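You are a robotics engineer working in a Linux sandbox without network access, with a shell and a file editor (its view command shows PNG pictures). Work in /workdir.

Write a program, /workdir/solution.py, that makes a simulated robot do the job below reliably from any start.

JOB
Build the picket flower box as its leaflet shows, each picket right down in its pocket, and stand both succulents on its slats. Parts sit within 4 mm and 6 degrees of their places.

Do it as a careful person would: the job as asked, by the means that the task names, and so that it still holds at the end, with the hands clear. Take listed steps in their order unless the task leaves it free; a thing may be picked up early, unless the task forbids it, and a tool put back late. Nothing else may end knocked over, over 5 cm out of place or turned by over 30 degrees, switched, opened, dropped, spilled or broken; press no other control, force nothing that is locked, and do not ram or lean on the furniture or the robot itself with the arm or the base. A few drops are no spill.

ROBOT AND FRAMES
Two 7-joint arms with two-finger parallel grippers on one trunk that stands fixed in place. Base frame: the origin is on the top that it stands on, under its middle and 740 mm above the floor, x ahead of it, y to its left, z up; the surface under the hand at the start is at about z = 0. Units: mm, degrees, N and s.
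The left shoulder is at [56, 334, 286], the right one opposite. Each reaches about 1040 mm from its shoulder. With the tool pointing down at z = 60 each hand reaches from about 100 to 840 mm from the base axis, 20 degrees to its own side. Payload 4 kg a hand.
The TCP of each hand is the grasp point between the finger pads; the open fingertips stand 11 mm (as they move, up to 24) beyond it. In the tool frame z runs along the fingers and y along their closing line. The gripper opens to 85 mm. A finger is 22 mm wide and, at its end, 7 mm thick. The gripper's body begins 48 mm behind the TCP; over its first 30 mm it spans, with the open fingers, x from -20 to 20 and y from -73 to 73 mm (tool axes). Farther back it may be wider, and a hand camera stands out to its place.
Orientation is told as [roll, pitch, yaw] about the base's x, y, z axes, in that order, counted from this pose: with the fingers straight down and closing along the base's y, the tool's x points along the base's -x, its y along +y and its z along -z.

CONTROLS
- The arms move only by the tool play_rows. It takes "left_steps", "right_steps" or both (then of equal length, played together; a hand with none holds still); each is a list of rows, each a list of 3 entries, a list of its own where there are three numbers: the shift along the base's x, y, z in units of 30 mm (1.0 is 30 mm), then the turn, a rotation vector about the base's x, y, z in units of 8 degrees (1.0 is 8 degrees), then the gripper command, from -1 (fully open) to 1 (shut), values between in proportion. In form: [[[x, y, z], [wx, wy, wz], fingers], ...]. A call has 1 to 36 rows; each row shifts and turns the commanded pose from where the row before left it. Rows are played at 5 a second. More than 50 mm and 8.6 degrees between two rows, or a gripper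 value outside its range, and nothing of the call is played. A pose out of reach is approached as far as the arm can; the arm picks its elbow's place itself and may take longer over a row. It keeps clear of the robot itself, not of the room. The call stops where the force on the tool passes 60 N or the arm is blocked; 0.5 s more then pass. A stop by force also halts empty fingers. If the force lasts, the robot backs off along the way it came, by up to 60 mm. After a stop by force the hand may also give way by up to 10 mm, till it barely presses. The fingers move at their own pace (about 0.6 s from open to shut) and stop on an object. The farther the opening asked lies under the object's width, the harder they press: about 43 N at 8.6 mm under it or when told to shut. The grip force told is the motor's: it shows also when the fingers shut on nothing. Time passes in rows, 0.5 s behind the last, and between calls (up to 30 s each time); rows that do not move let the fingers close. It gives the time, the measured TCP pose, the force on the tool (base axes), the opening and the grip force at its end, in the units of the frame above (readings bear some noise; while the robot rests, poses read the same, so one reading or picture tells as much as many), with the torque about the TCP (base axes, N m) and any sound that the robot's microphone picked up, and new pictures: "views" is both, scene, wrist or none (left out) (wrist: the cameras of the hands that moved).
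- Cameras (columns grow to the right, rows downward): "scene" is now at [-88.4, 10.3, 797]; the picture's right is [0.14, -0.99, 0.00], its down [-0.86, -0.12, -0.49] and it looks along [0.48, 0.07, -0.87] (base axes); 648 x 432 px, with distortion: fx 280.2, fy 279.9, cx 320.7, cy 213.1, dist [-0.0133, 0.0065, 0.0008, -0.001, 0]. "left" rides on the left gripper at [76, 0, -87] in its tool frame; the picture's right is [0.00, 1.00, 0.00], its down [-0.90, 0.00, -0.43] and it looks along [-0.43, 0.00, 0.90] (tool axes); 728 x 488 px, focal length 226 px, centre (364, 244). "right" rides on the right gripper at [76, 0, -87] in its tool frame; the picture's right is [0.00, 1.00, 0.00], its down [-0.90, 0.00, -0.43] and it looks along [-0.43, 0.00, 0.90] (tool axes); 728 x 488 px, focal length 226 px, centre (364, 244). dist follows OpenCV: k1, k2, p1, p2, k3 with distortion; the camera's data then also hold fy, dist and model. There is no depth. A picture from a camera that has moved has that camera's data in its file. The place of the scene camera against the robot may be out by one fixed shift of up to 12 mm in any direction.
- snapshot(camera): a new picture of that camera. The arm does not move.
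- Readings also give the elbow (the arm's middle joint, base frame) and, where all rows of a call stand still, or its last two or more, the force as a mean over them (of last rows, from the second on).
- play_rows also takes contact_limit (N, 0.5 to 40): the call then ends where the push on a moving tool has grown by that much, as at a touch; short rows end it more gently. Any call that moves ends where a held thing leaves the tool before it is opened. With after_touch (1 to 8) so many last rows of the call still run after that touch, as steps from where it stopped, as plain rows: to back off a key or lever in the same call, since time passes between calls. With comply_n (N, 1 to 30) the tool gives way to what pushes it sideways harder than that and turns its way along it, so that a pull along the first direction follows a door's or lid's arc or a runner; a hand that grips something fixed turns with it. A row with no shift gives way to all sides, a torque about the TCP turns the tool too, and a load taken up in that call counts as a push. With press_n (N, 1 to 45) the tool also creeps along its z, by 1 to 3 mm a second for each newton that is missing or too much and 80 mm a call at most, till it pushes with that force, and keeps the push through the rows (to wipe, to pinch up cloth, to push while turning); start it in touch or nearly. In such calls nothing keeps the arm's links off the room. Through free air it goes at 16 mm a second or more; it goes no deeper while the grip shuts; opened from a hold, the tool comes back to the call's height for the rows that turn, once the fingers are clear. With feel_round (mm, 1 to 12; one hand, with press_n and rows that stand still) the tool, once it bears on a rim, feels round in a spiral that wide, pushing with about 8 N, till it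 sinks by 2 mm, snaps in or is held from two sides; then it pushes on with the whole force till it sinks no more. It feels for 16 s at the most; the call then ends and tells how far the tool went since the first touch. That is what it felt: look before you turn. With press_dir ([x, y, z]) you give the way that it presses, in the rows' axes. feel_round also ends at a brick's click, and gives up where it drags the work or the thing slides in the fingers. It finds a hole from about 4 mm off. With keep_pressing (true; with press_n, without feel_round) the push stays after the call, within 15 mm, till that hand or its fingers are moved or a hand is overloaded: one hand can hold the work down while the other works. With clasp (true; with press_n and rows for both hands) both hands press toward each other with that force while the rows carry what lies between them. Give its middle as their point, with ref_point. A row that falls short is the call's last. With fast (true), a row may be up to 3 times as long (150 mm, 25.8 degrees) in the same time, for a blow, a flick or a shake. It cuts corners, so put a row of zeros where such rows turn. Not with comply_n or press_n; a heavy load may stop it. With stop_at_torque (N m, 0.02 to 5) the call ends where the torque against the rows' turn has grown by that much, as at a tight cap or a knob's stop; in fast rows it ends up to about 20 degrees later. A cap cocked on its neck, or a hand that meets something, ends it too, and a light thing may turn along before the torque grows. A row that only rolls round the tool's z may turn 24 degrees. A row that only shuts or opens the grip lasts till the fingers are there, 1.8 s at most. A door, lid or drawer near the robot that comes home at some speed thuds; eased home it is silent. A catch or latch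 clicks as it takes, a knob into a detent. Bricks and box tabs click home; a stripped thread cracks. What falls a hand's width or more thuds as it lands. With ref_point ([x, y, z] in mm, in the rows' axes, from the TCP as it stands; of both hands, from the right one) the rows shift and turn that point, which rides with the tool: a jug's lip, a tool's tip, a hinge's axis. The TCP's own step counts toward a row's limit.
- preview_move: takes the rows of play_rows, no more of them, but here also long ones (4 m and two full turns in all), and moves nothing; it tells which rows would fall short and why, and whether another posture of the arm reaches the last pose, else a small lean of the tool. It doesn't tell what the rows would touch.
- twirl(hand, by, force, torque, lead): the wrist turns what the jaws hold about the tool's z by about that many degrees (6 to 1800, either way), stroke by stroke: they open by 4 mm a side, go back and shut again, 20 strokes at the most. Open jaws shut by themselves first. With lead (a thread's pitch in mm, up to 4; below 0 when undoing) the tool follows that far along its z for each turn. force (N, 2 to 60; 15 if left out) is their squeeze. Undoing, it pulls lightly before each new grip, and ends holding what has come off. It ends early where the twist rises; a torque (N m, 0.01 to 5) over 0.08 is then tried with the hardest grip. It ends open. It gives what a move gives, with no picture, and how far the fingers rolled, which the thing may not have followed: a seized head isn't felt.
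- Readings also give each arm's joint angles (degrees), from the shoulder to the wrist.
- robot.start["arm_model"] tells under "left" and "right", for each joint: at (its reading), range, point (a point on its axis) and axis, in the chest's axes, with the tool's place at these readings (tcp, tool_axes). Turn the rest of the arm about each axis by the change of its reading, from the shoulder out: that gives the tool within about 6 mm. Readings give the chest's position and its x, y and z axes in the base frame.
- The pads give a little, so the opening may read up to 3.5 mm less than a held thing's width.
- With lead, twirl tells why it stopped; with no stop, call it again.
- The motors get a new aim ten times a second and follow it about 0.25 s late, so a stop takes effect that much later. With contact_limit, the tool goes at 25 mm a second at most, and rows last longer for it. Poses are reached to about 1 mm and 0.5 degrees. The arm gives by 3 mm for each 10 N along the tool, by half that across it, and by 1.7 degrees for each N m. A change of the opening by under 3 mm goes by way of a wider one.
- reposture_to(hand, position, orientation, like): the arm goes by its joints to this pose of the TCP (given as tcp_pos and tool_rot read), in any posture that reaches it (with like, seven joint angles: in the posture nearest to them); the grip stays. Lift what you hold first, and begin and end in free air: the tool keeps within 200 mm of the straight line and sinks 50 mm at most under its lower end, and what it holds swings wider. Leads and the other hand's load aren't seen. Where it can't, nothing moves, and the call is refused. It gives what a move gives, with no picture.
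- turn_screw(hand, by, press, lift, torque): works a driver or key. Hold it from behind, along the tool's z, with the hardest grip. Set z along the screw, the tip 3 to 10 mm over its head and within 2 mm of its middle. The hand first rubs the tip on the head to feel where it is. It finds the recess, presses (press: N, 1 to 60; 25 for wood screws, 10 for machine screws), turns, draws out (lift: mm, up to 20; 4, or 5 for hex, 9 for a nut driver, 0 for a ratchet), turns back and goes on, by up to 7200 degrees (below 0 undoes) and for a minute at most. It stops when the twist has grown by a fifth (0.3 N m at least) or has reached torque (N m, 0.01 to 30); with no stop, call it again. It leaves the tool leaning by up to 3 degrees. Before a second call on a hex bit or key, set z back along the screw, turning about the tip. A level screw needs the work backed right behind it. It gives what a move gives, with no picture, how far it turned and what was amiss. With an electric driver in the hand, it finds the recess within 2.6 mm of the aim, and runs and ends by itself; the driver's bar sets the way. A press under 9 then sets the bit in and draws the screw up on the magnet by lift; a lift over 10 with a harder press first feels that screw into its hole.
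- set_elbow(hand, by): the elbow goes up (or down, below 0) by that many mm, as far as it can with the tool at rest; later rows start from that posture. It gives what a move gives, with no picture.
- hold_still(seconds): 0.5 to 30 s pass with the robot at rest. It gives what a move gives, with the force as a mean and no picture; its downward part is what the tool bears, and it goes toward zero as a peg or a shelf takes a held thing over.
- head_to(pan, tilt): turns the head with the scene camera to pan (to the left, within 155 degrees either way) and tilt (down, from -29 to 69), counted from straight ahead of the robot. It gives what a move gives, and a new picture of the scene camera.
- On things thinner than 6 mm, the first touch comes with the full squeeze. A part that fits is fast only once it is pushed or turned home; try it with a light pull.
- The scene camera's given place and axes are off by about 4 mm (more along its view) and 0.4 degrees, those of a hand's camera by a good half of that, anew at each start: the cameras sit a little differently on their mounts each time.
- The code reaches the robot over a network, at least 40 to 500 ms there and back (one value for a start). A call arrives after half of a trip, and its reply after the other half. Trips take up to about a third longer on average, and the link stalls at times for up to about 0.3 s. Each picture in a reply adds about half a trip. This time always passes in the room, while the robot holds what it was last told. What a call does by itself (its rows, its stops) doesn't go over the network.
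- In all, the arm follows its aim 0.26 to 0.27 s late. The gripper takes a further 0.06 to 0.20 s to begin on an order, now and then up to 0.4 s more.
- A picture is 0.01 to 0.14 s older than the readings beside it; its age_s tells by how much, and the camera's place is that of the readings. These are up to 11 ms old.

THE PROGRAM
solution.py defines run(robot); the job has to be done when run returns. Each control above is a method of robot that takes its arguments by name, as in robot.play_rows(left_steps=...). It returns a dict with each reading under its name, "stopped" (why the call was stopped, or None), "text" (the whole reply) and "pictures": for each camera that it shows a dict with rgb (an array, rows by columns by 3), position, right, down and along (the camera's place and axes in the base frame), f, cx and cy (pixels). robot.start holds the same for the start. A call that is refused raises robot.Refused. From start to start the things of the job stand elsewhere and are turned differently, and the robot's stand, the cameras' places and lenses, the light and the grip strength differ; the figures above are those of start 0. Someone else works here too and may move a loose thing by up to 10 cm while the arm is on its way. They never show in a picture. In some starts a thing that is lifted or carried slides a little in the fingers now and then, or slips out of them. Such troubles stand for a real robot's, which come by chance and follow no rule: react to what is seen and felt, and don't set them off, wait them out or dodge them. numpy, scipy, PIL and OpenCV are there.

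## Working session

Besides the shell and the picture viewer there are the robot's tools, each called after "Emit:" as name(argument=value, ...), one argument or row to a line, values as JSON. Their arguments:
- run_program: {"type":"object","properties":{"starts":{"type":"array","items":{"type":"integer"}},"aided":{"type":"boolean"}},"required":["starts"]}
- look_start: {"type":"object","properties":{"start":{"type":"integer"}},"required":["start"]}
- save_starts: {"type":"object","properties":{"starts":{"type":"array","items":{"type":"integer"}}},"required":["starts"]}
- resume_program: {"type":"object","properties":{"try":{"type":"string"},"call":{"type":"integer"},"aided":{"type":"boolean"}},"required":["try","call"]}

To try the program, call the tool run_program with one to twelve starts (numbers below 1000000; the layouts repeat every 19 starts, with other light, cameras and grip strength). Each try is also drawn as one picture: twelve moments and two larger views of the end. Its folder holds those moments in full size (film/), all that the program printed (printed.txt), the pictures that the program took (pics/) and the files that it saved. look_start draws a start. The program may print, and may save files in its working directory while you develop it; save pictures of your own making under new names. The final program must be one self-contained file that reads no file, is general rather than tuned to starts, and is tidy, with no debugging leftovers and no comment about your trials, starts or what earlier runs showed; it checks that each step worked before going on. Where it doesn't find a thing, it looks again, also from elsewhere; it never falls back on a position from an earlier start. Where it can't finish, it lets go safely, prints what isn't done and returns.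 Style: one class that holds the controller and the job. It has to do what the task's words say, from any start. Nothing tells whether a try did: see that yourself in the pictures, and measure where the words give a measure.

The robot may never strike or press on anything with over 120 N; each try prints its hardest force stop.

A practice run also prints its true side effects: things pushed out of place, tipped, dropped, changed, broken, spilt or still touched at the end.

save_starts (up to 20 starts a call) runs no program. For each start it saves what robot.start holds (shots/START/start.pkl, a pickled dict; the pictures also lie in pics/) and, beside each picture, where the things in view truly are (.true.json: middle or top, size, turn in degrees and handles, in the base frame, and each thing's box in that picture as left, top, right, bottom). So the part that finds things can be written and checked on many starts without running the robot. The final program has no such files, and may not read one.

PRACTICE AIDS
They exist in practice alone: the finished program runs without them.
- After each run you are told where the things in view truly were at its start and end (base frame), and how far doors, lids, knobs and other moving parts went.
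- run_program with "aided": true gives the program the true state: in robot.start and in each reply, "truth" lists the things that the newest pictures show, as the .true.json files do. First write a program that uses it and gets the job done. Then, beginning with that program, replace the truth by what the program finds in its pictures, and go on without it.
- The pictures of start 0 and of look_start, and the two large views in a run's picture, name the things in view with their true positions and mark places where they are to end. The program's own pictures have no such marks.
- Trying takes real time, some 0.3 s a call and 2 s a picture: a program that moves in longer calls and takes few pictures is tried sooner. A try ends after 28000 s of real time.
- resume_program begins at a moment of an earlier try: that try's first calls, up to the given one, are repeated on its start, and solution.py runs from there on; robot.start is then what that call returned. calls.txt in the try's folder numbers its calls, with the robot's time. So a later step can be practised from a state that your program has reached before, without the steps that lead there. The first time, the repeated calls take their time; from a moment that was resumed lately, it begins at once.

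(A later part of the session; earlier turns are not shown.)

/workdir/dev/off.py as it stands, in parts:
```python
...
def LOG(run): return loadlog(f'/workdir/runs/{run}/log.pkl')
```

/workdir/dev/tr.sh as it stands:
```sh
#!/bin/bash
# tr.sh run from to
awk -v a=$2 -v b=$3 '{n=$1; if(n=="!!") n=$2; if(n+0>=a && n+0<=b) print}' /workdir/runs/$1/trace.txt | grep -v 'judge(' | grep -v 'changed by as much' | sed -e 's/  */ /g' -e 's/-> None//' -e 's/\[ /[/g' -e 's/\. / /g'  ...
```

Emit:
run_program(
  starts=[129,131,133,134,135,136,137,138,139,140,145,147],
)

```text
start 129: the program ran to its end; ended at 915 s after 310 calls; force stops 0; side effects: none; picture: runs/025_start129/film.png
truly, at the start (base frame, mm): pot slat middle [280.0, 245.0, 19.0], turned 0.0 degrees; potted succulent middle [188.0, -406.0, 48.0], turned 99.0 degrees; pot slat middle [280.0, 185.0, 19.0], turned 0.0 degrees; potted succulent middle [367.0, -372.0, 48.0], turned 180.0 degrees; tall green picket middle [426.0, 105.0, 97.0], turned -90.0 degrees; tall green picket middle [426.0, -305.0, 97.0], turned -90.0 degrees; bare pine picket middle [368.0, 105.0, 83.0], turned -90.0 degrees; bare pine picket middle [368.0, -305.0, 83.0], turned -90.0 degrees; bare pine picket middle [252.0, 105.0, 83.0], turned -90.0 degrees; bare pine picket middle [310.0, -305.0, 83.0], turned -90.0 degrees; short white picket middle [194.0, 105.0, 70.0], turned -90.0 degrees; short white picket middle [310.0, 105.0, 70.0], turned -90.0 degrees; short white picket middle [194.0, -305.0, 70.0], turned -90.0 degrees; short white picket middle [252.0, -305.0, 70.0], turned -90.0 degrees; flower box leaflet middle [591.0, -127.0, 133.0], turned -89.0 degrees; flower box frame middle [265.0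, -100.0, 43.0], turned -90.0 degrees
truly, at the end (base frame, mm): pot slat middle [280.0, 245.0, 19.0], turned 0.0 degrees; potted succulent middle [188.0, -406.0, 48.0], turned 99.0 degrees; pot slat middle [272.0, -108.0, 62.0], turned -73.0 degrees; potted succulent middle [367.0, -372.0, 48.0], turned 180.0 degrees; tall green picket middle [426.0, 105.0, 97.0], turned -90.0 degrees; tall green picket middle [426.0, -305.0, 97.0], turned -90.0 degrees; bare pine picket middle [368.0, 105.0, 83.0], turned -90.0 degrees; bare pine picket middle [368.0, -305.0, 83.0], turned -90.0 degrees; bare pine picket middle [252.0, 105.0, 83.0], turned -90.0 degrees; bare pine picket middle [310.0, -305.0, 83.0], turned -90.0 degrees; short white picket middle [194.0, 105.0, 70.0], turned -90.0 degrees; short white picket middle [310.0, 105.0, 70.0], turned -90.0 degrees; short white picket middle [194.0, -305.0, 70.0], turned -90.0 degrees; short white picket middle [252.0, -305.0, 70.0], turned -90.0 degrees
Stopped early: a slat could not be put in its place
Not done: the slat at x 23, y 0 of the frame
Not done: the slat at x -23, y 0 of the frame
Not done: the green picket at x 69, y 0 of the frame
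Not done: the green picket at x -69, y 0 of the frame
Not done: the pine picket at x 69, y -59 of the frame
Not done: the pine picket at x -69, y -59 of the frame
Not done: the pine picket at x 69, y 59 of the frame
Not done: the pine picket at x -69, y 59 of the frame
Not done: the white picket at x -29, y 98 of the frame
Not done: the white picket at x 29, y 98 of the frame
Not done: the white picket at x -29, y -98 of the frame
Not done: the white picket at x 29, y -98 of the frame
Not done: the succulent at x 0, y 40 of the frame
Not done: the succulent at x 0, y -40 of the frame
97 STOP stopped in row 5 (right hand): the held thing left the tool; the commanded pose is now the
97 travel RAISED the part slipped out of the fingers
 99 hunt(<slat [ 23. -45.1 97.4 -0.3 0. -90.2] L LOST>) -> None <slat [ 36.7 -32.7 67.5 -85.2 -57.3 84.5] T> cpu14
 111 detour(<slat [ 36.7 -32.7 67.5 -85.2 -57.3 84.5] T>, seat(slat [23. 0. 66.])) -> None 
 111 settle(<slat [ 36.7 -32.7 67.5 -85.2 -57.3 84.5] T>) -> False 
 111 drag(<slat [ 36.7 -32.7 67.5 -85.2 -57.3 84.5] T>) -> None <slat [ 36.7 -32.7 67.5 -85.2 -57.3 84.5] T LOST>
 117 hunt(<slat [ 36.7 -32.7 67.5 -85.2 -57.3 84.5] T LOST>) -> None <slat [ 19.8 -22.5 65.8 -81.6 -59.7 86.7] T> cpu12
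 129 detour(<slat [ 19.8 -22.5 65.8 -81.6 -59.7 86.7] T>, seat(slat [23. 0. 66.])) -> None 
 129 settle(<slat [ 19.8 -22.5 65.8 -81.6 -59.7 86.7] T>) -> False 
 129 drag(<slat [ 19.8 -22.5 65.8 -81.6 -59.7 86.7] T>) -> None <slat [ 19.8 -22.5 65.8 -81.6 -59.7 86.7] T LOST>
 135 hunt(<slat [ 19.8 -22.5 65.8 -81.6 -59.7 86.7] T LOST>) -> None <slat [ 19.9 -11.8 36. 71.5 65.7 65.7] L> cpu11
 147 detour(<slat [ 19.9 -11.8 36. 71.5 65.7 65.7] L>, seat(slat [23. 0. 66.])) -> None 
 147 settle(<slat [ 19.9 -11.8 36. 71.5 65.7 65.7] L>) -> False 
 147 drag(<slat [ 19.9 -11.8 36. 71.5 65.7 65.7] L>) -> None <slat [ 19.9 -11.8 36. 71.5 65.7 65.7] L LOST>
calls 310 clock 914.4 probes 5

start 131: the program ran to its end; ended at 1140 s after 430 calls; force stops 0; side effects: none; picture: runs/025_start131/film.png
truly, at the start (base frame, mm): pot slat middle [330.0, 345.0, 19.0], turned 0.0 degrees; potted succulent middle [265.0, -280.0, 48.0], turned -101.0 degrees; pot slat middle [340.0, 270.0, 19.0], turned 175.0 degrees; potted succulent middle [427.0, -318.0, 48.0], turned 107.0 degrees; tall green picket middle [476.0, 205.0, 97.0], turned -90.0 degrees; tall green picket middle [476.0, -205.0, 97.0], turned -90.0 degrees; bare pine picket middle [418.0, 205.0, 83.0], turned -90.0 degrees; bare pine picket middle [418.0, -205.0, 83.0], turned -90.0 degrees; bare pine picket middle [302.0, 205.0, 83.0], turned -90.0 degrees; bare pine picket middle [360.0, -205.0, 83.0], turned -90.0 degrees; short white picket middle [244.0, 205.0, 70.0], turned -90.0 degrees; short white picket middle [360.0, 205.0, 70.0], turned -90.0 degrees; short white picket middle [244.0, -205.0, 70.0], turned -90.0 degrees; short white picket middle [302.0, -205.0, 70.0], turned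 -90.0 degrees; flower box leaflet middle [639.0, -98.0, 133.0], turned -91.0 degrees; flower box frame middle [315.0, 0.0, 43.0], turned -90.0 degrees
truly, at the end (base frame, mm): pot slat middle [338.0, 0.0, 73.0], turned 90.0 degrees; potted succulent middle [314.0, 40.0, 116.0], turned -101.0 degrees; pot slat middle [292.0, 1.0, 73.0], turned -90.0 degrees; potted succulent middle [316.0, -40.0, 116.0], turned 78.0 degrees; tall green picket middle [384.0, -1.0, 107.0], turned 90.0 degrees; tall green picket middle [247.0, 0.0, 107.0], turned -90.0 degrees; bare pine picket middle [384.0, 58.0, 93.0], turned 90.0 degrees; bare pine picket middle [246.0, -58.0, 93.0], turned -90.0 degrees; bare pine picket middle [247.0, 58.0, 93.0], turned 90.0 degrees; bare pine picket middle [384.0, -59.0, 93.0], turned -90.0 degrees; short white picket middle [345.0, 99.0, 80.0], turned 180.0 degrees; short white picket middle [285.0, 98.0, 80.0], turned 0.0 degrees; short white picket middle [344.0, -99.0, 80.0], turned 0.0 degrees; short white picket middle [286.0, -98.0, 80.0], turned 0.0 degrees
 38 pick(move(left <slat [ 14.7 345.4 12. 0. 0. 0. ] L> cost 145 grip [ 2.2 -0. 28.3 -179. -0. 18.8] open 46/37 to [ 23. 0. 66. 0.
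 41 hunt(<slat [ 99. 337. 12. 0. 0. 0.8] L LOST>) -> None <slat [ 99.5 337.2 12. 0. 0. 0.9] L> cpu15
 75 detour(<slat [ 24.9 269.6 12. 0. 0. 175.5] L>, seat(slat [-23. 0. 66.])) -> None cpu4
 75 settle(<slat [ 24.9 269.6 12. 0. 0. 175.5] L>) -> False 
 75 drag(<slat [ 24.9 269.6 12. 0. 0. 175.5] L>) -> None <slat [ 24.9 269.6 12. 0. 0. 175.5] L LOST>
 80 hunt(<slat [ 24.9 269.6 12. 0. 0. 175.5] L LOST>) -> None <slat [ 46.8 307. 12. 0. 0. 175.6] L> cpu14
calls 430 clock 1139.0 probes 14

start 133: the program ran to its end; ended at 1215 s after 488 calls; force stops 0; side effects: none; picture: runs/025_start133/film.png
truly, at the start (base frame, mm): pot slat middle [280.0, 445.0, 19.0], turned 0.0 degrees; potted succulent middle [205.0, -272.0, 48.0], turned 17.0 degrees; pot slat middle [280.0, 385.0, 19.0], turned 0.0 degrees; potted succulent middle [343.0, -273.0, 48.0], turned 2.0 degrees; tall green picket middle [426.0, 305.0, 97.0], turned -90.0 degrees; tall green picket middle [426.0, -105.0, 97.0], turned -90.0 degrees; bare pine picket middle [368.0, 305.0, 83.0], turned -90.0 degrees; bare pine picket middle [368.0, -105.0, 83.0], turned -90.0 degrees; bare pine picket middle [252.0, 305.0, 83.0], turned -90.0 degrees; bare pine picket middle [310.0, -105.0, 83.0], turned -90.0 degrees; short white picket middle [194.0, 305.0, 70.0], turned -90.0 degrees; short white picket middle [310.0, 305.0, 70.0], turned -90.0 degrees; short white picket middle [194.0, -105.0, 70.0], turned -90.0 degrees; short white picket middle [252.0, -105.0, 70.0], turned -90.0 degrees; flower box leaflet middle [580.0, 100.0, 133.0], turned -90.0 degrees; picket board middle [310.0, 100.0, 19.0], turned -90.0 degrees
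truly, at the end (base frame, mm): pot slat middle [289.0, 100.0, 73.0], turned -90.0 degrees; potted succulent middle [266.0, 59.0, 116.0], turned 2.0 degrees; pot slat middle [242.0, 100.0, 73.0], turned -90.0 degrees; potted succulent middle [266.0, 141.0, 116.0], turned 7.0 degrees; tall green picket middle [333.0, 99.0, 107.0], turned -90.0 degrees; tall green picket middle [196.0, 99.0, 107.0], turned -90.0 degrees; bare pine picket middle [335.0, 158.0, 93.0], turned 90.0 degrees; bare pine picket middle [196.0, 42.0, 93.0], turned 90.0 degrees; bare pine picket middle [196.0, 159.0, 93.0], turned -90.0 degrees; bare pine picket middle [334.0, 41.0, 93.0], turned -90.0 degrees; short white picket middle [294.0, 2.0, 80.0], turned 180.0 degrees; short white picket middle [235.0, 1.0, 80.0], turned 0.0 degrees; short white picket middle [294.0, 197.0, 80.0], turned 180.0 degrees; short white picket middle [237.0, 198.0, 80.0], turned 0.0 degrees
 59 detour(<slat [ 15.3 285. 12. 0. 0. 0.3] L>, seat(slat [-23. 0. 66.])) -> move(left <slat [ 15.3 285. 12. 0. 0. 0.3] L> cost 16
 269 pick(move(right <white [-71.1 205.1 12. 0.5 0. 89.6] S> cost 51 grip [ -0. -0. 94. -180. 0. -0.] open 30/30 to [-29.3 98.3 22
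 357 pick(move(right <white [-71.5 205. 12. 0.2 -0.1 90.1] S> cost 79 grip [ -0. -0. 94. -180. -0. -0.] open 30/30 to [ 29.3 -98.3
calls 488 clock 1214.4 probes 19

start 134: the program ran to its end; ended at 1112 s after 428 calls; force stops 0; side effects: none; picture: runs/025_start134/film.png
truly, at the start (base frame, mm): pot slat middle [280.0, 245.0, 19.0], turned 0.0 degrees; potted succulent middle [179.0, -412.0, 48.0], turned -71.0 degrees; pot slat middle [280.0, 185.0, 19.0], turned 0.0 degrees; potted succulent middle [392.0, -430.0, 48.0], turned 34.0 degrees; tall green picket middle [426.0, 105.0, 97.0], turned -90.0 degrees; tall green picket middle [426.0, -305.0, 97.0], turned -90.0 degrees; bare pine picket middle [368.0, 105.0, 83.0], turned -90.0 degrees; bare pine picket middle [368.0, -305.0, 83.0], turned -90.0 degrees; bare pine picket middle [252.0, 105.0, 83.0], turned -90.0 degrees; bare pine picket middle [310.0, -305.0, 83.0], turned -90.0 degrees; short white picket middle [194.0, 105.0, 70.0], turned -90.0 degrees; short white picket middle [310.0, 105.0, 70.0], turned -90.0 degrees; short white picket middle [194.0, -305.0, 70.0], turned -90.0 degrees; short white picket middle [252.0, -305.0, 70.0], turned -90.0 degrees; flower box leaflet middle [594.0, -97.0, 133.0], turned -90.0 degrees; flower box frame middle [265.0, -100.0, 43.0], turned -90.0 degrees
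truly, at the end (base frame, mm): pot slat middle [243.0, -101.0, 73.0], turned -90.0 degrees; potted succulent middle [267.0, -140.0, 116.0], turned -41.0 degrees; pot slat middle [288.0, -100.0, 73.0], turned -90.0 degrees; potted succulent middle [266.0, -60.0, 116.0], turned -174.0 degrees; tall green picket middle [197.0, -100.0, 107.0], turned 90.0 degrees; tall green picket middle [334.0, -100.0, 107.0], turned -90.0 degrees; bare pine picket middle [335.0, -42.0, 93.0], turned 90.0 degrees; bare pine picket middle [334.0, -158.0, 93.0], turned 90.0 degrees; bare pine picket middle [198.0, -159.0, 93.0], turned -90.0 degrees; bare pine picket middle [197.0, -41.0, 93.0], turned 90.0 degrees; short white picket middle [295.0, -2.0, 80.0], turned -180.0 degrees; short white picket middle [236.0, -2.0, 80.0], turned -179.0 degrees; short white picket middle [237.0, -198.0, 80.0], turned 0.0 degrees; short white picket middle [295.0, -198.0, 80.0], turned 0.0 degrees
 390 pick(move(left <pot [ -85.4 -311.7 12. 0. 0. 0. ] R> cost 87 grip [ -13.5 -0. 50.2 -102. 132.9 -13.4] open 74/74 to [ -0. -40
calls 428 clock 1111.2 probes 14

start 135: the program ran to its end; ended at 1331 s after 532 calls; force stops 0; side effects: none; picture: runs/025_start135/film.png
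truly, at the start (base frame, mm): pot slat middle [330.0, 245.0, 19.0], turned 0.0 degrees; potted succulent middle [258.0, -467.0, 48.0], turned 148.0 degrees; pot slat middle [314.0, 166.0, 19.0], turned -178.0 degrees; potted succulent middle [451.0, -401.0, 48.0], turned 167.0 degrees; tall green picket middle [476.0, 105.0, 97.0], turned -90.0 degrees; tall green picket middle [476.0, -305.0, 97.0], turned -90.0 degrees; bare pine picket middle [418.0, 105.0, 83.0], turned -90.0 degrees; bare pine picket middle [418.0, -305.0, 83.0], turned -90.0 degrees; bare pine picket middle [302.0, 105.0, 83.0], turned -90.0 degrees; bare pine picket middle [360.0, -305.0, 83.0], turned -90.0 degrees; short white picket middle [244.0, 105.0, 70.0], turned -90.0 degrees; short white picket middle [360.0, 105.0, 70.0], turned -90.0 degrees; short white picket middle [244.0, -305.0, 70.0], turned -90.0 degrees; short white picket middle [302.0, -305.0, 70.0], turned -90.0 degrees; flower box leaflet middle [641.0, -135.0, 133.0], turned -92.0 degrees; flower box frame middle [315.0, -100.0, 43.0], turned -90.0 degrees
truly, at the end (base frame, mm): pot slat middle [338.0, -100.0, 73.0], turned 90.0 degrees; potted succulent middle [314.0, -138.0, 116.0], turned 49.0 degrees; pot slat middle [291.0, -99.0, 73.0], turned -90.0 degrees; potted succulent middle [316.0, -60.0, 116.0], turned 167.0 degrees; tall green picket middle [246.0, -99.0, 107.0], turned -90.0 degrees; tall green picket middle [384.0, -100.0, 107.0], turned -89.0 degrees; bare pine picket middle [247.0, -40.0, 93.0], turned 90.0 degrees; bare pine picket middle [384.0, -158.0, 93.0], turned 90.0 degrees; bare pine picket middle [383.0, -40.0, 93.0], turned -90.0 degrees; bare pine picket middle [247.0, -157.0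, 93.0], turned 90.0 degrees; short white picket middle [343.0, -1.0, 80.0], turned -180.0 degrees; short white picket middle [286.0, -1.0, 80.0], turned -180.0 degrees; short white picket middle [286.0, -198.0, 80.0], turned 0.0 degrees; short white picket middle [345.0, -198.0, 80.0], turned 0.0 degrees
 92 detour(<slat [ -0.8 265.3 12. 0. 0. 2.3] L>, seat(slat [-23. 0. 66.])) -> None cpu4
 92 settle(<slat [ -0.8 265.3 12. 0. 0. 2.3] L>) -> False 
 92 drag(<slat [ -0.8 265.3 12. 0. 0. 2.3] L>) -> None <slat [ -0.8 265.3 12. 0. 0. 2.3] L LOST>
 97 hunt(<slat [ -0.8 265.3 12. 0. 0. 2.3] L LOST>) -> None <slat [ 0.4 289.3 12. 0. 0. 4.7] L> cpu14
447 STOP stopped in row 7 (right hand): the held thing left the tool; the commanded pose is now the
447 travel RAISED the part slipped out of the fingers
 449 hunt(<pot [ -58.2 -367.5 126.9 -0.3 0.1 0. ] R LOST>) -> None <pot [ -78. -379.9 19.6 62.5 60.3 -75.8] L> cpu27
 486 is_seated(<pot [ -0. -40. 80. 0. -0. -30.] R seated>, [view63]) -> False 
 489 is_seated(<pot [ -0. -40. 80. 0. -0. -30.] R seated>, [view64]) -> False 
 493 is_seated(<pot [ -0. -40. 80. 0. -0. -30.] R seated>, [view65]) -> False 
 493 hunt(<pot [ -0. -40. 80. 0. -0. -30.] R LOST>) -> None <pot [ 4.6 -41.1 80. 0. 0. 0. ] R> cpu24
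calls 532 clock 1330.8 probes 18

start 136: the program ran to its end; ended at 961 s after 318 calls; force stops 0; side effects: none; picture: runs/025_start136/film.png
truly, at the start (base frame, mm): pot slat middle [280.0, 345.0, 19.0], turned 0.0 degrees; potted succulent middle [207.0, -341.0, 48.0], turned -111.0 degrees; pot slat middle [280.0, 285.0, 19.0], turned 0.0 degrees; potted succulent middle [381.0, -308.0, 48.0], turned -95.0 degrees; tall green picket middle [426.0, 205.0, 97.0], turned -90.0 degrees; tall green picket middle [426.0, -205.0, 97.0], turned -90.0 degrees; bare pine picket middle [368.0, 205.0, 83.0], turned -90.0 degrees; bare pine picket middle [368.0, -205.0, 83.0], turned -90.0 degrees; bare pine picket middle [252.0, 205.0, 83.0], turned -90.0 degrees; bare pine picket middle [310.0, -205.0, 83.0], turned -90.0 degrees; short white picket middle [194.0, 205.0, 70.0], turned -90.0 degrees; short white picket middle [310.0, 205.0, 70.0], turned -90.0 degrees; short white picket middle [194.0, -205.0, 70.0], turned -90.0 degrees; short white picket middle [252.0, -205.0, 70.0], turned -90.0 degrees; flower box leaflet middle [591.0, -28.0, 133.0], turned -87.0 degrees; picket board middle [310.0, 0.0, 19.0], turned -90.0 degrees
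truly, at the end (base frame, mm): pot slat middle [288.0, -1.0, 73.0], turned -90.0 degrees; potted succulent middle [207.0, -341.0, 48.0], turned -111.0 degrees; pot slat middle [335.0, 133.0, 26.0], turned -2.0 degrees; potted succulent middle [381.0, -308.0, 48.0], turned -95.0 degrees; tall green picket middle [426.0, 205.0, 97.0], turned -90.0 degrees; tall green picket middle [426.0, -205.0, 97.0], turned -90.0 degrees; bare pine picket middle [368.0, 205.0, 83.0], turned -90.0 degrees; bare pine picket middle [368.0, -205.0, 83.0], turned -90.0 degrees; bare pine picket middle [252.0, 205.0, 83.0], turned -90.0 degrees; bare pine picket middle [310.0, -205.0, 83.0], turned -90.0 degrees; short white picket middle [194.0, 205.0, 70.0], turned -90.0 degrees; short white picket middle [310.0, 205.0, 70.0], turned -90.0 degrees; short white picket middle [194.0, -205.0, 70.0], turned -90.0 degrees; short white picket middle [252.0, -205.0, 70.0], turned -90.0 degrees
Stopped early: a slat could not be put in its place
Not done: the slat at x -23, y 0 of the frame
Not done: the green picket at x 69, y 0 of the frame
Not done: the green picket at x -69, y 0 of the frame
Not done: the pine picket at x 69, y -59 of the frame
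Not done: the pine picket at x -69, y -59 of the frame
Not done: the pine picket at x 69, y 59 of the frame
Not done: the pine picket at x -69, y 59 of the frame
Not done: the white picket at x -29, y 98 of the frame
Not done: the white picket at x 29, y 98 of the frame
Not done: the white picket at x -29, y -98 of the frame
Not done: the white picket at x 29, y -98 of the frame
Not done: the succulent at x 0, y 40 of the frame
Not done: the succulent at x 0, y -40 of the frame
46 STOP stopped in row 11 (right hand): the held thing left the tool; the commanded pose is now th
46 travel RAISED the part slipped out of the fingers
 48 hunt(<slat [ 14.1 284.2 179.7 0. -0. 0. ] L LOST>) -> None <slat [ 13.7 286.6 12. 0. 0. -0.5] L> cpu16
75 STOP stopped in row 12 (right hand): the held thing left the tool; the commanded pose is now th
75 travel RAISED the part slipped out of the fingers
 75 hunt(<slat [ 54.4 91.8 195.5 0.1 -0. -56.7] L LOST>) -> None <slat [ 58.9 158.5 26. 90. -2.1 -2.1] L> cpu14
 128 detour(<slat [ 58.9 158.5 26. 90. -2.1 -2.1] L>, seat(slat [-23. 0. 66.])) -> None 
 128 settle(<slat [ 58.9 158.5 26. 90. -2.1 -2.1] L>) -> False 
 128 drag(<slat [ 58.9 158.5 26. 90. -2.1 -2.1] L>) -> None <slat [ 58.9 158.5 26. 90. -2.1 -2.1] L LOST>
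 133 hunt(<slat [ 58.9 158.5 26. 90. -2.1 -2.1] L LOST>) -> None <slat [ 69.2 140.4 26. 90. -1.9 -1.9] L> cpu13
 145 detour(<slat [ 69.2 140.4 26. 90. -1.9 -1.9] L>, seat(slat [-23. 0. 66.])) -> None 
 145 settle(<slat [ 69.2 140.4 26. 90. -1.9 -1.9] L>) -> False 
145 drag RAISED the slat can't be reached
 145 hunt(<slat [ 69.2 140.4 26. 90. -1.9 -1.9] L LOST>) -> None <slat [ 68.8 140. 26. 90. -1.8 -1.8] L> cpu12
calls 318 clock 960.6 probes 2

start 137: the program ran to its end; ended at 957 s after 391 calls; force stops 0; side effects: none; picture: runs/025_start137/film.png
truly, at the start (base frame, mm): pot slat middle [330.0, 295.0, 19.0], turned 0.0 degrees; potted succulent middle [221.0, -399.0, 48.0], turned -149.0 degrees; pot slat middle [330.0, 235.0, 19.0], turned 0.0 degrees; potted succulent middle [428.0, -415.0, 48.0], turned 80.0 degrees; tall green picket middle [476.0, 155.0, 97.0], turned -90.0 degrees; tall green picket middle [476.0, -255.0, 97.0], turned -90.0 degrees; bare pine picket middle [418.0, 155.0, 83.0], turned -90.0 degrees; bare pine picket middle [418.0, -255.0, 83.0], turned -90.0 degrees; bare pine picket middle [302.0, 155.0, 83.0], turned -90.0 degrees; bare pine picket middle [360.0, -255.0, 83.0], turned -90.0 degrees; short white picket middle [244.0, 155.0, 70.0], turned -90.0 degrees; short white picket middle [360.0, 155.0, 70.0], turned -90.0 degrees; short white picket middle [244.0, -255.0, 70.0], turned -90.0 degrees; short white picket middle [302.0, -255.0, 70.0], turned -90.0 degrees; flower box leaflet middle [641.0, -85.0, 133.0], turned -91.0 degrees; picket board middle [360.0, -50.0, 19.0], turned -90.0 degrees
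truly, at the end (base frame, mm): pot slat middle [292.0, -51.0, 73.0], turned -90.0 degrees; potted succulent middle [316.0, -90.0, 116.0], turned -74.0 degrees; pot slat middle [339.0, -50.0, 73.0], turned 90.0 degrees; potted succulent middle [316.0, -10.0, 116.0], turned 80.0 degrees; tall green picket middle [247.0, -50.0, 107.0], turned 90.0 degrees; tall green picket middle [384.0, -51.0, 107.0], turned 90.0 degrees; bare pine picket middle [385.0, 8.0, 93.0], turned 90.0 degrees; bare pine picket middle [247.0, -108.0, 93.0], turned -90.0 degrees; bare pine picket middle [247.0, 8.0, 93.0], turned -90.0 degrees; bare pine picket middle [384.0, -109.0, 93.0], turned 90.0 degrees; short white picket middle [345.0, 48.0, 80.0], turned 180.0 degrees; short white picket middle [286.0, 49.0, 80.0], turned 0.0 degrees; short white picket middle [286.0, -148.0, 80.0], turned -1.0 degrees; short white picket middle [345.0, -148.0, 80.0], turned 0.0 degrees

calls 391 clock 956.9 probes 14

start 138: the program ran to its end; ended at 1158 s after 411 calls; force stops 0; side effects: none; picture: runs/025_start138/film.png
truly, at the start (base frame, mm): pot slat middle [330.0, 295.0, 19.0], turned 0.0 degrees; potted succulent middle [258.0, -334.0, 48.0], turned -155.0 degrees; pot slat middle [330.0, 235.0, 19.0], turned 0.0 degrees; potted succulent middle [393.0, -324.0, 48.0], turned 178.0 degrees; tall green picket middle [476.0, 155.0, 97.0], turned -90.0 degrees; tall green picket middle [476.0, -255.0, 97.0], turned -90.0 degrees; bare pine picket middle [418.0, 155.0, 83.0], turned -90.0 degrees; bare pine picket middle [418.0, -255.0, 83.0], turned -90.0 degrees; bare pine picket middle [302.0, 155.0, 83.0], turned -90.0 degrees; bare pine picket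 middle [360.0, -255.0, 83.0], turned -90.0 degrees; short white picket middle [244.0, 155.0, 70.0], turned -90.0 degrees; short white picket middle [360.0, 155.0, 70.0], turned -90.0 degrees; short white picket middle [244.0, -255.0, 70.0], turned -90.0 degrees; short white picket middle [302.0, -255.0, 70.0], turned -90.0 degrees; flower box leaflet middle [642.0, 29.0, 133.0], turned -92.0 degrees; picket board middle [360.0, -50.0, 19.0], turned -90.0 degrees
truly, at the end (base frame, mm): pot slat middle [293.0, -49.0, 73.0], turned -90.0 degrees; potted succulent middle [316.0, -88.0, 116.0], turned 164.0 degrees; pot slat middle [338.0, -50.0, 73.0], turned 91.0 degrees; potted succulent middle [316.0, -8.0, 116.0], turned 178.0 degrees; tall green picket middle [384.0, -49.0, 107.0], turned 90.0 degrees; tall green picket middle [246.0, -49.0, 107.0], turned 90.0 degrees; bare pine picket middle [384.0, 9.0, 93.0], turned -89.0 degrees; bare pine picket middle [247.0, -107.0, 93.0], turned 90.0 degrees; bare pine picket middle [247.0, 8.0, 93.0], turned -90.0 degrees; bare pine picket middle [384.0, -107.0, 93.0], turned -90.0 degrees; short white picket middle [344.0, 49.0, 80.0], turned -180.0 degrees; short white picket middle [286.0, 49.0, 80.0], turned -179.0 degrees; short white picket middle [287.0, -147.0, 80.0], turned 0.0 degrees; short white picket middle [346.0, -147.0, 80.0], turned 0.0 degrees
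 59 is_seated(<slat [23. 0. 66. 0. -0. 90.] S seated>, [view12]) -> False 
 62 is_seated(<slat [23. 0. 66. 0. -0. 90.] S seated>, [view13]) -> False 
 87 is_seated(<slat [-23. -0. 66. 0. -0. -90.] S seated>, [view17]) -> False 
 371 pick(move(right <pot [ -57.2 -283.5 12. 0. 0. 0. ] R> cost 75 grip [ 13.5 -0. 50.2 -178.5 0. 23.5] open 74/74 to [ -0. -40. 8
 374 hunt(<pot [ 11.6 -315.3 12. 0. 0. 0. ] R LOST>) -> None <pot [ 11.8 -314.2 12. 0. 0. 0. ] R> cpu27
calls 411 clock 1157.5 probes 14

start 139: the program ran to its end; ended at 1135 s after 397 calls; force stops 0; side effects: none; picture: runs/025_start139/film.png
truly, at the start (base frame, mm): pot slat middle [280.0, 345.0, 19.0], turned 0.0 degrees; potted succulent middle [195.0, -346.0, 48.0], turned 91.0 degrees; pot slat middle [280.0, 285.0, 19.0], turned 0.0 degrees; potted succulent middle [392.0, -303.0, 48.0], turned -151.0 degrees; tall green picket middle [426.0, 205.0, 97.0], turned -90.0 degrees; tall green picket middle [426.0, -205.0, 97.0], turned -90.0 degrees; bare pine picket middle [368.0, 205.0, 83.0], turned -90.0 degrees; bare pine picket middle [368.0, -205.0, 83.0], turned -90.0 degrees; bare pine picket middle [252.0, 205.0, 83.0], turned -90.0 degrees; bare pine picket middle [310.0, -205.0, 83.0], turned -90.0 degrees; short white picket middle [194.0, 205.0, 70.0], turned -90.0 degrees; short white picket middle [310.0, 205.0, 70.0], turned -90.0 degrees; short white picket middle [194.0, -205.0, 70.0], turned -90.0 degrees; short white picket middle [252.0, -205.0, 70.0], turned -90.0 degrees; flower box leaflet middle [591.0, -27.0, 133.0], turned -87.0 degrees; picket board middle [310.0, 0.0, 19.0], turned -90.0 degrees
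truly, at the end (base frame, mm): pot slat middle [241.0, 1.0, 73.0], turned -90.0 degrees; potted succulent middle [266.0, -39.0, 116.0], turned 88.0 degrees; pot slat middle [288.0, 1.0, 73.0], turned 90.0 degrees; potted succulent middle [265.0, 41.0, 116.0], turned -33.0 degrees; tall green picket middle [334.0, 1.0, 107.0], turned -90.0 degrees; tall green picket middle [196.0, 1.0, 107.0], turned 90.0 degrees; bare pine picket middle [334.0, 60.0, 93.0], turned 90.0 degrees; bare pine picket middle [334.0, -57.0, 93.0], turned 90.0 degrees; bare pine picket middle [196.0, 59.0, 93.0], turned -90.0 degrees; bare pine picket middle [196.0, -57.0, 93.0], turned 90.0 degrees; short white picket middle [236.0, 99.0, 80.0], turned -180.0 degrees; short white picket middle [294.0, 99.0, 80.0], turned 0.0 degrees; short white picket middle [236.0, -97.0, 80.0], turned 0.0 degrees; short white picket middle [295.0, -97.0, 80.0], turned 0.0 degrees

calls 397 clock 1134.3 probes 15

start 140: the program ran to its end; ended at 1217 s after 489 calls; force stops 0; side effects: none; picture: runs/025_start140/film.png
truly, at the start (base frame, mm): pot slat middle [330.0, 295.0, 19.0], turned 0.0 degrees; potted succulent middle [241.0, -341.0, 48.0], turned -129.0 degrees; pot slat middle [330.0, 235.0, 19.0], turned 0.0 degrees; potted succulent middle [431.0, -468.0, 26.0], turned -162.0 degrees; tall green picket middle [476.0, 155.0, 97.0], turned -90.0 degrees; tall green picket middle [476.0, -255.0, 97.0], turned -90.0 degrees; bare pine picket middle [418.0, 155.0, 83.0], turned -90.0 degrees; bare pine picket middle [418.0, -255.0, 83.0], turned -90.0 degrees; bare pine picket middle [302.0, 155.0, 83.0], turned -90.0 degrees; bare pine picket middle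 [360.0, -255.0, 83.0], turned -90.0 degrees; short white picket middle [244.0, 155.0, 70.0], turned -90.0 degrees; short white picket middle [360.0, 155.0, 70.0], turned -90.0 degrees; short white picket middle [244.0, -255.0, 70.0], turned -90.0 degrees; short white picket middle [302.0, -255.0, 70.0], turned -90.0 degrees; flower box leaflet middle [643.0, -19.0, 133.0], turned -90.0 degrees; flower box frame middle [315.0, -50.0, 43.0], turned -90.0 degrees
truly, at the end (base frame, mm): pot slat middle [293.0, -50.0, 73.0], turned -90.0 degrees; potted succulent middle [317.0, -10.0, 116.0], turned -129.0 degrees; pot slat middle [339.0, -50.0, 73.0], turned 90.0 degrees; potted succulent middle [316.0, -90.0, 116.0], turned -64.0 degrees; tall green picket middle [247.0, -50.0, 107.0], turned 90.0 degrees; tall green picket middle [384.0, -50.0, 107.0], turned 90.0 degrees; bare pine picket middle [385.0, 9.0, 93.0], turned -90.0 degrees; bare pine picket middle [246.0, -108.0, 93.0], turned -90.0 degrees; bare pine picket middle [247.0, 10.0, 93.0], turned 90.0 degrees; bare pine picket middle [385.0, -108.0, 93.0], turned -90.0 degrees; short white picket middle [345.0, 49.0, 80.0], turned 180.0 degrees; short white picket middle [287.0, 48.0, 80.0], turned 180.0 degrees; short white picket middle [286.0, -148.0, 80.0], turned 0.0 degrees; short white picket middle [344.0, -148.0, 80.0], turned -180.0 degrees
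103 STOP stopped in row 30 (right hand): the held thing left the tool; the commanded pose is now th
103 travel RAISED the part slipped out of the fingers
 103 hunt(<green [100.2 0.5 101.8 0. -0.1 -90.2] S LOST>) -> None <green [104.9 -1.8 12. -0. -0. -96.7] L> cpu13
260 sink RAISED the part slipped out of the fingers
 260 hunt(<pine [-70.5 58.4 178.2 -0.4 -0.1 -90.1] S LOST>) -> None <pine [-179.3 38. 6. 11.2 -121.8 -121.8] L> cpu18
 272 detour(<pine [-179.3 38. 6. 11.2 -121.8 -121.8] L>, seat(pine [-68.8 58.6 22. ])) -> move(left <pine [-179.3 38. 6. 11.2 -121
 288 detour(<pine [ 121.1 430.8 6. 41.8 -100.8 -100.8] L>, seat(pine [-68.8 58.6 22. ])) -> move(left <pine [ 121.1 430.8 6. 41.8 
calls 489 clock 1216.4 probes 18

start 145: the program ran to its end; ended at 1422 s after 560 calls; force stops 0; side effects: none; picture: runs/025_start145/film.png
truly, at the start (base frame, mm): pot slat middle [330.0, 245.0, 19.0], turned 0.0 degrees; potted succulent middle [141.0, -395.0, 26.0], turned 87.0 degrees; pot slat middle [330.0, 185.0, 19.0], turned 0.0 degrees; potted succulent middle [367.0, -378.0, 48.0], turned -178.0 degrees; tall green picket middle [476.0, 105.0, 97.0], turned -90.0 degrees; tall green picket middle [476.0, -305.0, 97.0], turned -90.0 degrees; bare pine picket middle [418.0, 105.0, 83.0], turned -90.0 degrees; bare pine picket middle [418.0, -305.0, 83.0], turned -90.0 degrees; bare pine picket middle [302.0, 105.0, 83.0], turned -90.0 degrees; bare pine picket middle [360.0, -305.0, 83.0], turned -90.0 degrees; short white picket middle [244.0, 105.0, 70.0], turned -90.0 degrees; short white picket middle [360.0, 105.0, 70.0], turned -90.0 degrees; short white picket middle [244.0, -305.0, 70.0], turned -90.0 degrees; short white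 picket middle [302.0, -305.0, 70.0], turned -90.0 degrees; flower box leaflet middle [639.0, -71.0, 133.0], turned -92.0 degrees; picket board middle [360.0, -100.0, 19.0], turned -90.0 degrees
truly, at the end (base frame, mm): pot slat middle [291.0, -99.0, 73.0], turned 90.0 degrees; potted succulent middle [316.0, -139.0, 116.0], turned 162.0 degrees; pot slat middle [338.0, -99.0, 73.0], turned 90.0 degrees; potted succulent middle [314.0, -59.0, 116.0], turned -178.0 degrees; tall green picket middle [246.0, -99.0, 107.0], turned 90.0 degrees; tall green picket middle [383.0, -99.0, 107.0], turned 90.0 degrees; bare pine picket middle [246.0, -41.0, 93.0], turned 91.0 degrees; bare pine picket middle [383.0, -157.0, 93.0], turned 90.0 degrees; bare pine picket middle [384.0, -40.0, 93.0], turned 90.0 degrees; bare pine picket middle [246.0, -158.0, 93.0], turned -90.0 degrees; short white picket middle [344.0, -1.0, 80.0], turned -180.0 degrees; short white picket middle [285.0, -2.0, 80.0], turned 1.0 degrees; short white picket middle [286.0, -198.0, 80.0], turned 0.0 degrees; short white picket middle [345.0, -197.0, 80.0], turned 0.0 degrees
 221 pick(move(left <pine [-13. 204.8 12. 0.1 0.2 89.7] S> cost 40 grip [ -0. -0. 120. -180. 0. -0.] open 30/30 to [68.8 58.6 22. 
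 226 hunt(<pine [-13. 204.8 12. 0.1 0.2 89.7] S LOST>) -> None <pine [-12.4 205.2 12. -0.1 0.1 89.8] S> cpu17
 432 detour(<pot [-140. -292.8 19.6 112.7 3.6 -136.7] L>, seat(pot [ 0. -40. 80.])) -> move(right <pot [-140. -292.8 19.6 112.7 3.
 478 is_seated(<pot [ 0. -40. 80. 0. -0. -180.] R seated>, [view60]) -> False 
 481 is_seated(<pot [ 0. -40. 80. 0. -0. -180.] R seated>, [view61]) -> False 
 484 is_seated(<pot [ 0. -40. 80. 0. -0. -180.] R seated>, [view62]) -> False 
 484 hunt(<pot [ 0. -40. 80. 0. -0. -180.] R LOST>) -> None <pot [ 4.2 -41.6 80. 0. 0. 0. ] R> cpu25
 518 is_seated(<pot [ 0. -40. 80. 0. 0. -75.] R seated>, [view69]) -> False 
 521 is_seated(<pot [ 0. -40. 80. 0. 0. -75.] R seated>, [view70]) -> False 
 524 is_seated(<pot [ 0. -40. 80. 0. 0. -75.] R seated>, [view71]) -> False 
 524 hunt(<pot [ 0. -40. 80. 0. 0. -75.] R LOST>) -> None <pot [ 1.6 -37.6 80. 0. 0. 0. ] R> cpu23
calls 560 clock 1421.4 probes 18

start 147: the program ran to its end; ended at 1627 s after 658 calls; force stops 0; side effects: none; picture: runs/025_start147/film.png
truly, at the start (base frame, mm): pot slat middle [330.0, 295.0, 19.0], turned 0.0 degrees; potted succulent middle [162.0, -227.0, 27.0], turned -136.0 degrees; pot slat middle [330.0, 235.0, 19.0], turned 0.0 degrees; potted succulent middle [390.0, -365.0, 48.0], turned -10.0 degrees; tall green picket middle [476.0, 155.0, 97.0], turned -90.0 degrees; tall green picket middle [476.0, -255.0, 97.0], turned -90.0 degrees; bare pine picket middle [418.0, 155.0, 83.0], turned -90.0 degrees; bare pine picket middle [418.0, -255.0, 83.0], turned -90.0 degrees; bare pine picket middle [302.0, 155.0, 83.0], turned -90.0 degrees; bare pine picket middle [360.0, -255.0, 83.0], turned -90.0 degrees; short white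 picket middle [244.0, 155.0, 70.0], turned -90.0 degrees; short white picket middle [360.0, 155.0, 70.0], turned -90.0 degrees; short white picket middle [244.0, -255.0, 70.0], turned -90.0 degrees; short white picket middle [302.0, -255.0, 70.0], turned -90.0 degrees; flower box leaflet middle [651.0, -17.0, 133.0], turned -88.0 degrees; picket board middle [360.0, -50.0, 19.0], turned -90.0 degrees
truly, at the end (base frame, mm): pot slat middle [292.0, -50.0, 73.0], turned -90.0 degrees; potted succulent middle [317.0, -91.0, 116.0], turned 49.0 degrees; pot slat middle [339.0, -50.0, 73.0], turned 90.0 degrees; potted succulent middle [316.0, -11.0, 116.0], turned -43.0 degrees; tall green picket middle [247.0, -51.0, 107.0], turned 90.0 degrees; tall green picket middle [384.0, -51.0, 107.0], turned 90.0 degrees; bare pine picket middle [384.0, 9.0, 93.0], turned 90.0 degrees; bare pine picket middle [247.0, -109.0, 93.0], turned 90.0 degrees; bare pine picket middle [247.0, 9.0, 93.0], turned 90.0 degrees; bare pine picket middle [384.0, -109.0, 93.0], turned 90.0 degrees; short white picket middle [345.0, 47.0, 80.0], turned -180.0 degrees; short white picket middle [286.0, 48.0, 80.0], turned 0.0 degrees; short white picket middle [345.0, -148.0, 80.0], turned 0.0 degrees; short white picket middle [287.0, -148.0, 80.0], turned 0.0 degrees
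 96 is_seated(<slat [-23. -0. 66. 0. -0. -90.] S seated>, [view16]) -> False 
 99 is_seated(<slat [-23. -0. 66. 0. -0. -90.] S seated>, [view17]) -> False 
 102 is_seated(<slat [-23. -0. 66. 0. -0. -90.] S seated>, [view18]) -> False 
 102 hunt(<slat [-23. -0. 66. 0. -0. -90.] S LOST>) -> None <slat [-23.3 0.9 66. 0.3 -0.4 90. ] S> cpu14
 387 is_seated(<pot [ 0. 40. 80. 0. 0. 0.] R seated>, [view56]) -> False 
 390 is_seated(<pot [ 0. 40. 80. 0. 0. 0.] R seated>, [view57]) -> False 
 393 is_seated(<pot [ 0. 40. 80. 0. 0. 0.] R seated>, [view58]) -> False 
 393 hunt(<pot [ 0. 40. 80. 0. 0. 0.] R LOST>) -> None <pot [ 3.2 38. 80. 0. 0. 0. ] R> cpu27
 429 is_seated(<pot [ 0. 40. 80. 0. 0. -15.] R seated>, [view66]) -> False 
 432 is_seated(<pot [ 0. 40. 80. 0. 0. -15.] R seated>, [view67]) -> False 
 435 is_seated(<pot [ 0. 40. 80. 0. 0. -15.] R seated>, [view68]) -> False 
 435 hunt(<pot [ 0. 40. 80. 0. 0. -15.] R LOST>) -> None <pot [ 3.2 38.9 80. 0. 0. 0. ] R> cpu26
 469 is_seated(<pot [ 0. 40. 80. 0. 0. 45.] R seated>, [view76]) -> False 
 472 is_seated(<pot [ 0. 40. 80. 0. 0. 45.] R seated>, [view77]) -> False 
calls 658 clock 1626.8 probes 28
```

```bash
cd /workdir; cat > dev/t10.py <<'E'
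exec(open('/workdir/dev/off.py').read())
ims=[]
for run in ('025_start129','025_start136'):
    L=LOG(run); row=[]
    idx=[i for i,l in enumerate(L) if l['cam']!='scene']
    print(run,len(L),[(i,L[i]['call']) for i in idx][10:])
    for i in (idx[-1],idx[-3]):
        row.append(L[i]['pic']['rgb'])
    ims.append(np.hstack(row))
cv2.imwrite('/workdir/dev/v.png',np.vstack(ims)[...,::-1])
E
python3 dev/t10.py; dev/tr.sh 025_start129 95 310 150 | grep -E "rub|hunt|drag\(|RAISED" | cut -c1-190 | head -24;  dev/tr.sh 025_start136 75 200 150 | grep -E "rub|hunt|drag\(|RAISED" | cut -c1-190 | head
```

```text
025_start129 77 [(12, 59), (13, 70), (14, 81), (15, 90), (16, 102), (17, 105), (18, 108), (19, 111), (20, 120), (21, 123), (22, 126), (23, 129), (24, 138), (25, 141), (26, 144), (27, 147), (28, 155), (29, 158), (30, 161), (31, 164), (32, 167), (33, 170), (34, 173), (35, 176), (36, 179), (37, 182), (38, 185), (39, 188), (40, 191), (41, 194), (42, 197), (43, 200), (44, 203), (45, 206), (46, 209), (47, 212), (48, 215), (49, 218), (50, 221), (51, 224), (52, 228), (53, 231), (54, 234), (55, 237), (56, 240), (57, 243), (58, 246), (59, 249), (60, 252), (61, 255), (62, 258), (63, 261), (64, 264), (65, 267), (66, 270), (67, 273), (68, 276), (69, 279), (70, 282), (71, 285), (72, 292), (73, 295), (74, 298), (75, 301)]
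025_start136 85 [(12, 57), (13, 60), (14, 63), (15, 69), (16, 80), (17, 83), (18, 86), (19, 89), (20, 92), (21, 100), (22, 114), (23, 128), (24, 136), (25, 139), (26, 142), (27, 145), (28, 148), (29, 151), (30, 154), (31, 157), (32, 160), (33, 163), (34, 166), (35, 169), (36, 172), (37, 175), (38, 178), (39, 181), (40, 184), (41, 187), (42, 190), (43, 193), (44, 196), (45, 199), (46, 202), (47, 205), (48, 208), (49, 211), (50, 214), (51, 217), (52, 220), (53, 223), (54, 226), (55, 229), (56, 232), (57, 235), (58, 238), (59, 241), (60, 244), (61, 247), (62, 250), (63, 253), (64, 256), (65, 260), (66, 263), (67, 266), (68, 269), (69, 272), (70, 275), (71, 278), (72, 281), (73, 284), (74, 287), (75, 290), (76, 293), (77, 296), (78, 299), (79, 302), (80, 305), (81, 308), (82, 311), (83, 314)]
 95 travel(right, [22.7 -46.5 124.1 126.9 -126.9 0.8]) RAISED the part slipped out of the fingers
 99 hunt(<slat [23 -45.1 97.4 -0.3 0 -90.2] L LOST>)  <slat [36.7 -32.7 67.5 -85.2 -57.3 84.5] T> cpu14
 111 drag(<slat [36.7 -32.7 67.5 -85.2 -57.3 84.5] T>)  <slat [36.7 -32.7 67.5 -85.2 -57.3 84.5] T LOST>
 111 rub(<slat [36.7 -32.7 67.5 -85.2 -57.3 84.5] T>, [29.7 -32.6 67.5], [[-21.7 12.5 0 ]]) -> True 
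 117 hunt(<slat [36.7 -32.7 67.5 -85.2 -57.3 84.5] T LOST>)  <slat [19.8 -22.5 65.8 -81.6 -59.7 86.7] T> cpu12
 129 drag(<slat [19.8 -22.5 65.8 -81.6 -59.7 86.7] T>)  <slat [19.8 -22.5 65.8 -81.6 -59.7 86.7] T LOST>
 129 rub(<slat [19.8 -22.5 65.8 -81.6 -59.7 86.7] T>, [12.8 -22.8 66 ], [[21.7 12.5 0 ]]) -> True 
 135 hunt(<slat [19.8 -22.5 65.8 -81.6 -59.7 86.7] T LOST>)  <slat [19.9 -11.8 36 71.5 65.7 65.7] L> cpu11
 147 drag(<slat [19.9 -11.8 36 71.5 65.7 65.7] L>)  <slat [19.9 -11.8 36 71.5 65.7 65.7] L LOST>
 147 rub(<slat [19.9 -11.8 36 71.5 65.7 65.7] L>, [26.8 -12.4 36 ], [[-45 0 0]]) -> True 
 152 hunt(<slat [19.9 -11.8 36 71.5 65.7 65.7] L LOST>)  <slat [-4.9 -12.3 63.2 47.5 85.2 65.2] T> cpu13
 164 drag(<slat [-4.9 -12.3 63.2 47.5 85.2 65.2] T>) RAISED the slat can't be reached
 164 hunt(<slat [-4.9 -12.3 63.2 47.5 85.2 65.2] T LOST>)  <slat [9.9 -8.9 63.3 67.3 -71.4 -42.4] T> cpu13
 176 drag(<slat [9.9 -8.9 63.3 67.3 -71.4 -42.4] T>) RAISED the slat can't be reached
 176 hunt(<slat [9.9 -8.9 63.3 67.3 -71.4 -42.4] T LOST>)  <slat [8.6 -9.4 62.9 -76.8 -70 92.5] T> cpu13
 188 drag(<slat [8.6 -9.4 62.9 -76.8 -70 92.5] T>) RAISED the slat can't be reached
 188 hunt(<slat [8.6 -9.4 62.9 -76.8 -70 92.5] T LOST>)  <slat [8.6 -9.1 63 -77.1 -70 92.6] T> cpu11
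 200 drag(<slat [8.6 -9.1 63 -77.1 -70 92.6] T>) RAISED the slat can't be reached
 200 hunt(<slat [8.6 -9.1 63 -77.1 -70 92.6] T LOST>)  <slat [8.7 -9.4 63 -77.1 -70.7 92.5] T> cpu11
 212 drag(<slat [8.7 -9.4 63 -77.1 -70.7 92.5] T>) RAISED the slat can't be reached
 212 hunt(<slat [8.7 -9.4 63 -77.1 -70.7 92.5] T LOST>)  <slat [8.6 -9.4 63 -76.9 -70.3 92.5] T> cpu13
 224 drag(<slat [8.6 -9.4 63 -76.9 -70.3 92.5] T>) RAISED the slat can't be reached
 224 hunt(<slat [8.6 -9.4 63 -76.9 -70.3 92.5] T LOST>)  <slat [-5 -12.5 63.1 47.7 85.4 65.3] T> cpu12
 237 drag(<slat [-5 -12.5 63.1 47.7 85.4 65.3] T>) RAISED the slat can't be reached
 75 hunt(<slat [54.4 91.8 195.5 0.1 0 -56.7] L LOST>)  <slat [58.9 158.5 26 90 -2.1 -2.1] L> cpu14
128 fill(seat(slat [-23 0 66])) RAISED a slat could not be put in its place
 128 drag(<slat [58.9 158.5 26 90 -2.1 -2.1] L>)  <slat [58.9 158.5 26 90 -2.1 -2.1] L LOST>
 128 rub(<slat [58.9 158.5 26 90 -2.1 -2.1] L>, [58.6 151.5 26 ], [[12.5 -21.7 0 ]]) -> True 
 133 hunt(<slat [58.9 158.5 26 90 -2.1 -2.1] L LOST>)  <slat [69.2 140.4 26 90 -1.9 -1.9] L> cpu13
 145 drag(<slat [69.2 140.4 26 90 -1.9 -1.9] L>) RAISED the slat can't be reached
 145 hunt(<slat [69.2 140.4 26 90 -1.9 -1.9] L LOST>)  <slat [68.8 140 26 90 -1.8 -1.8] L> cpu12
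 157 drag(<slat [68.8 140 26 90 -1.8 -1.8] L>) RAISED the slat can't be reached
 157 hunt(<slat [68.8 140 26 90 -1.8 -1.8] L LOST>)  <slat [69.1 140.1 26 90 -1.8 -1.8] L> cpu12
 169 drag(<slat [69.1 140.1 26 90 -1.8 -1.8] L>) RAISED the slat can't be reached
```

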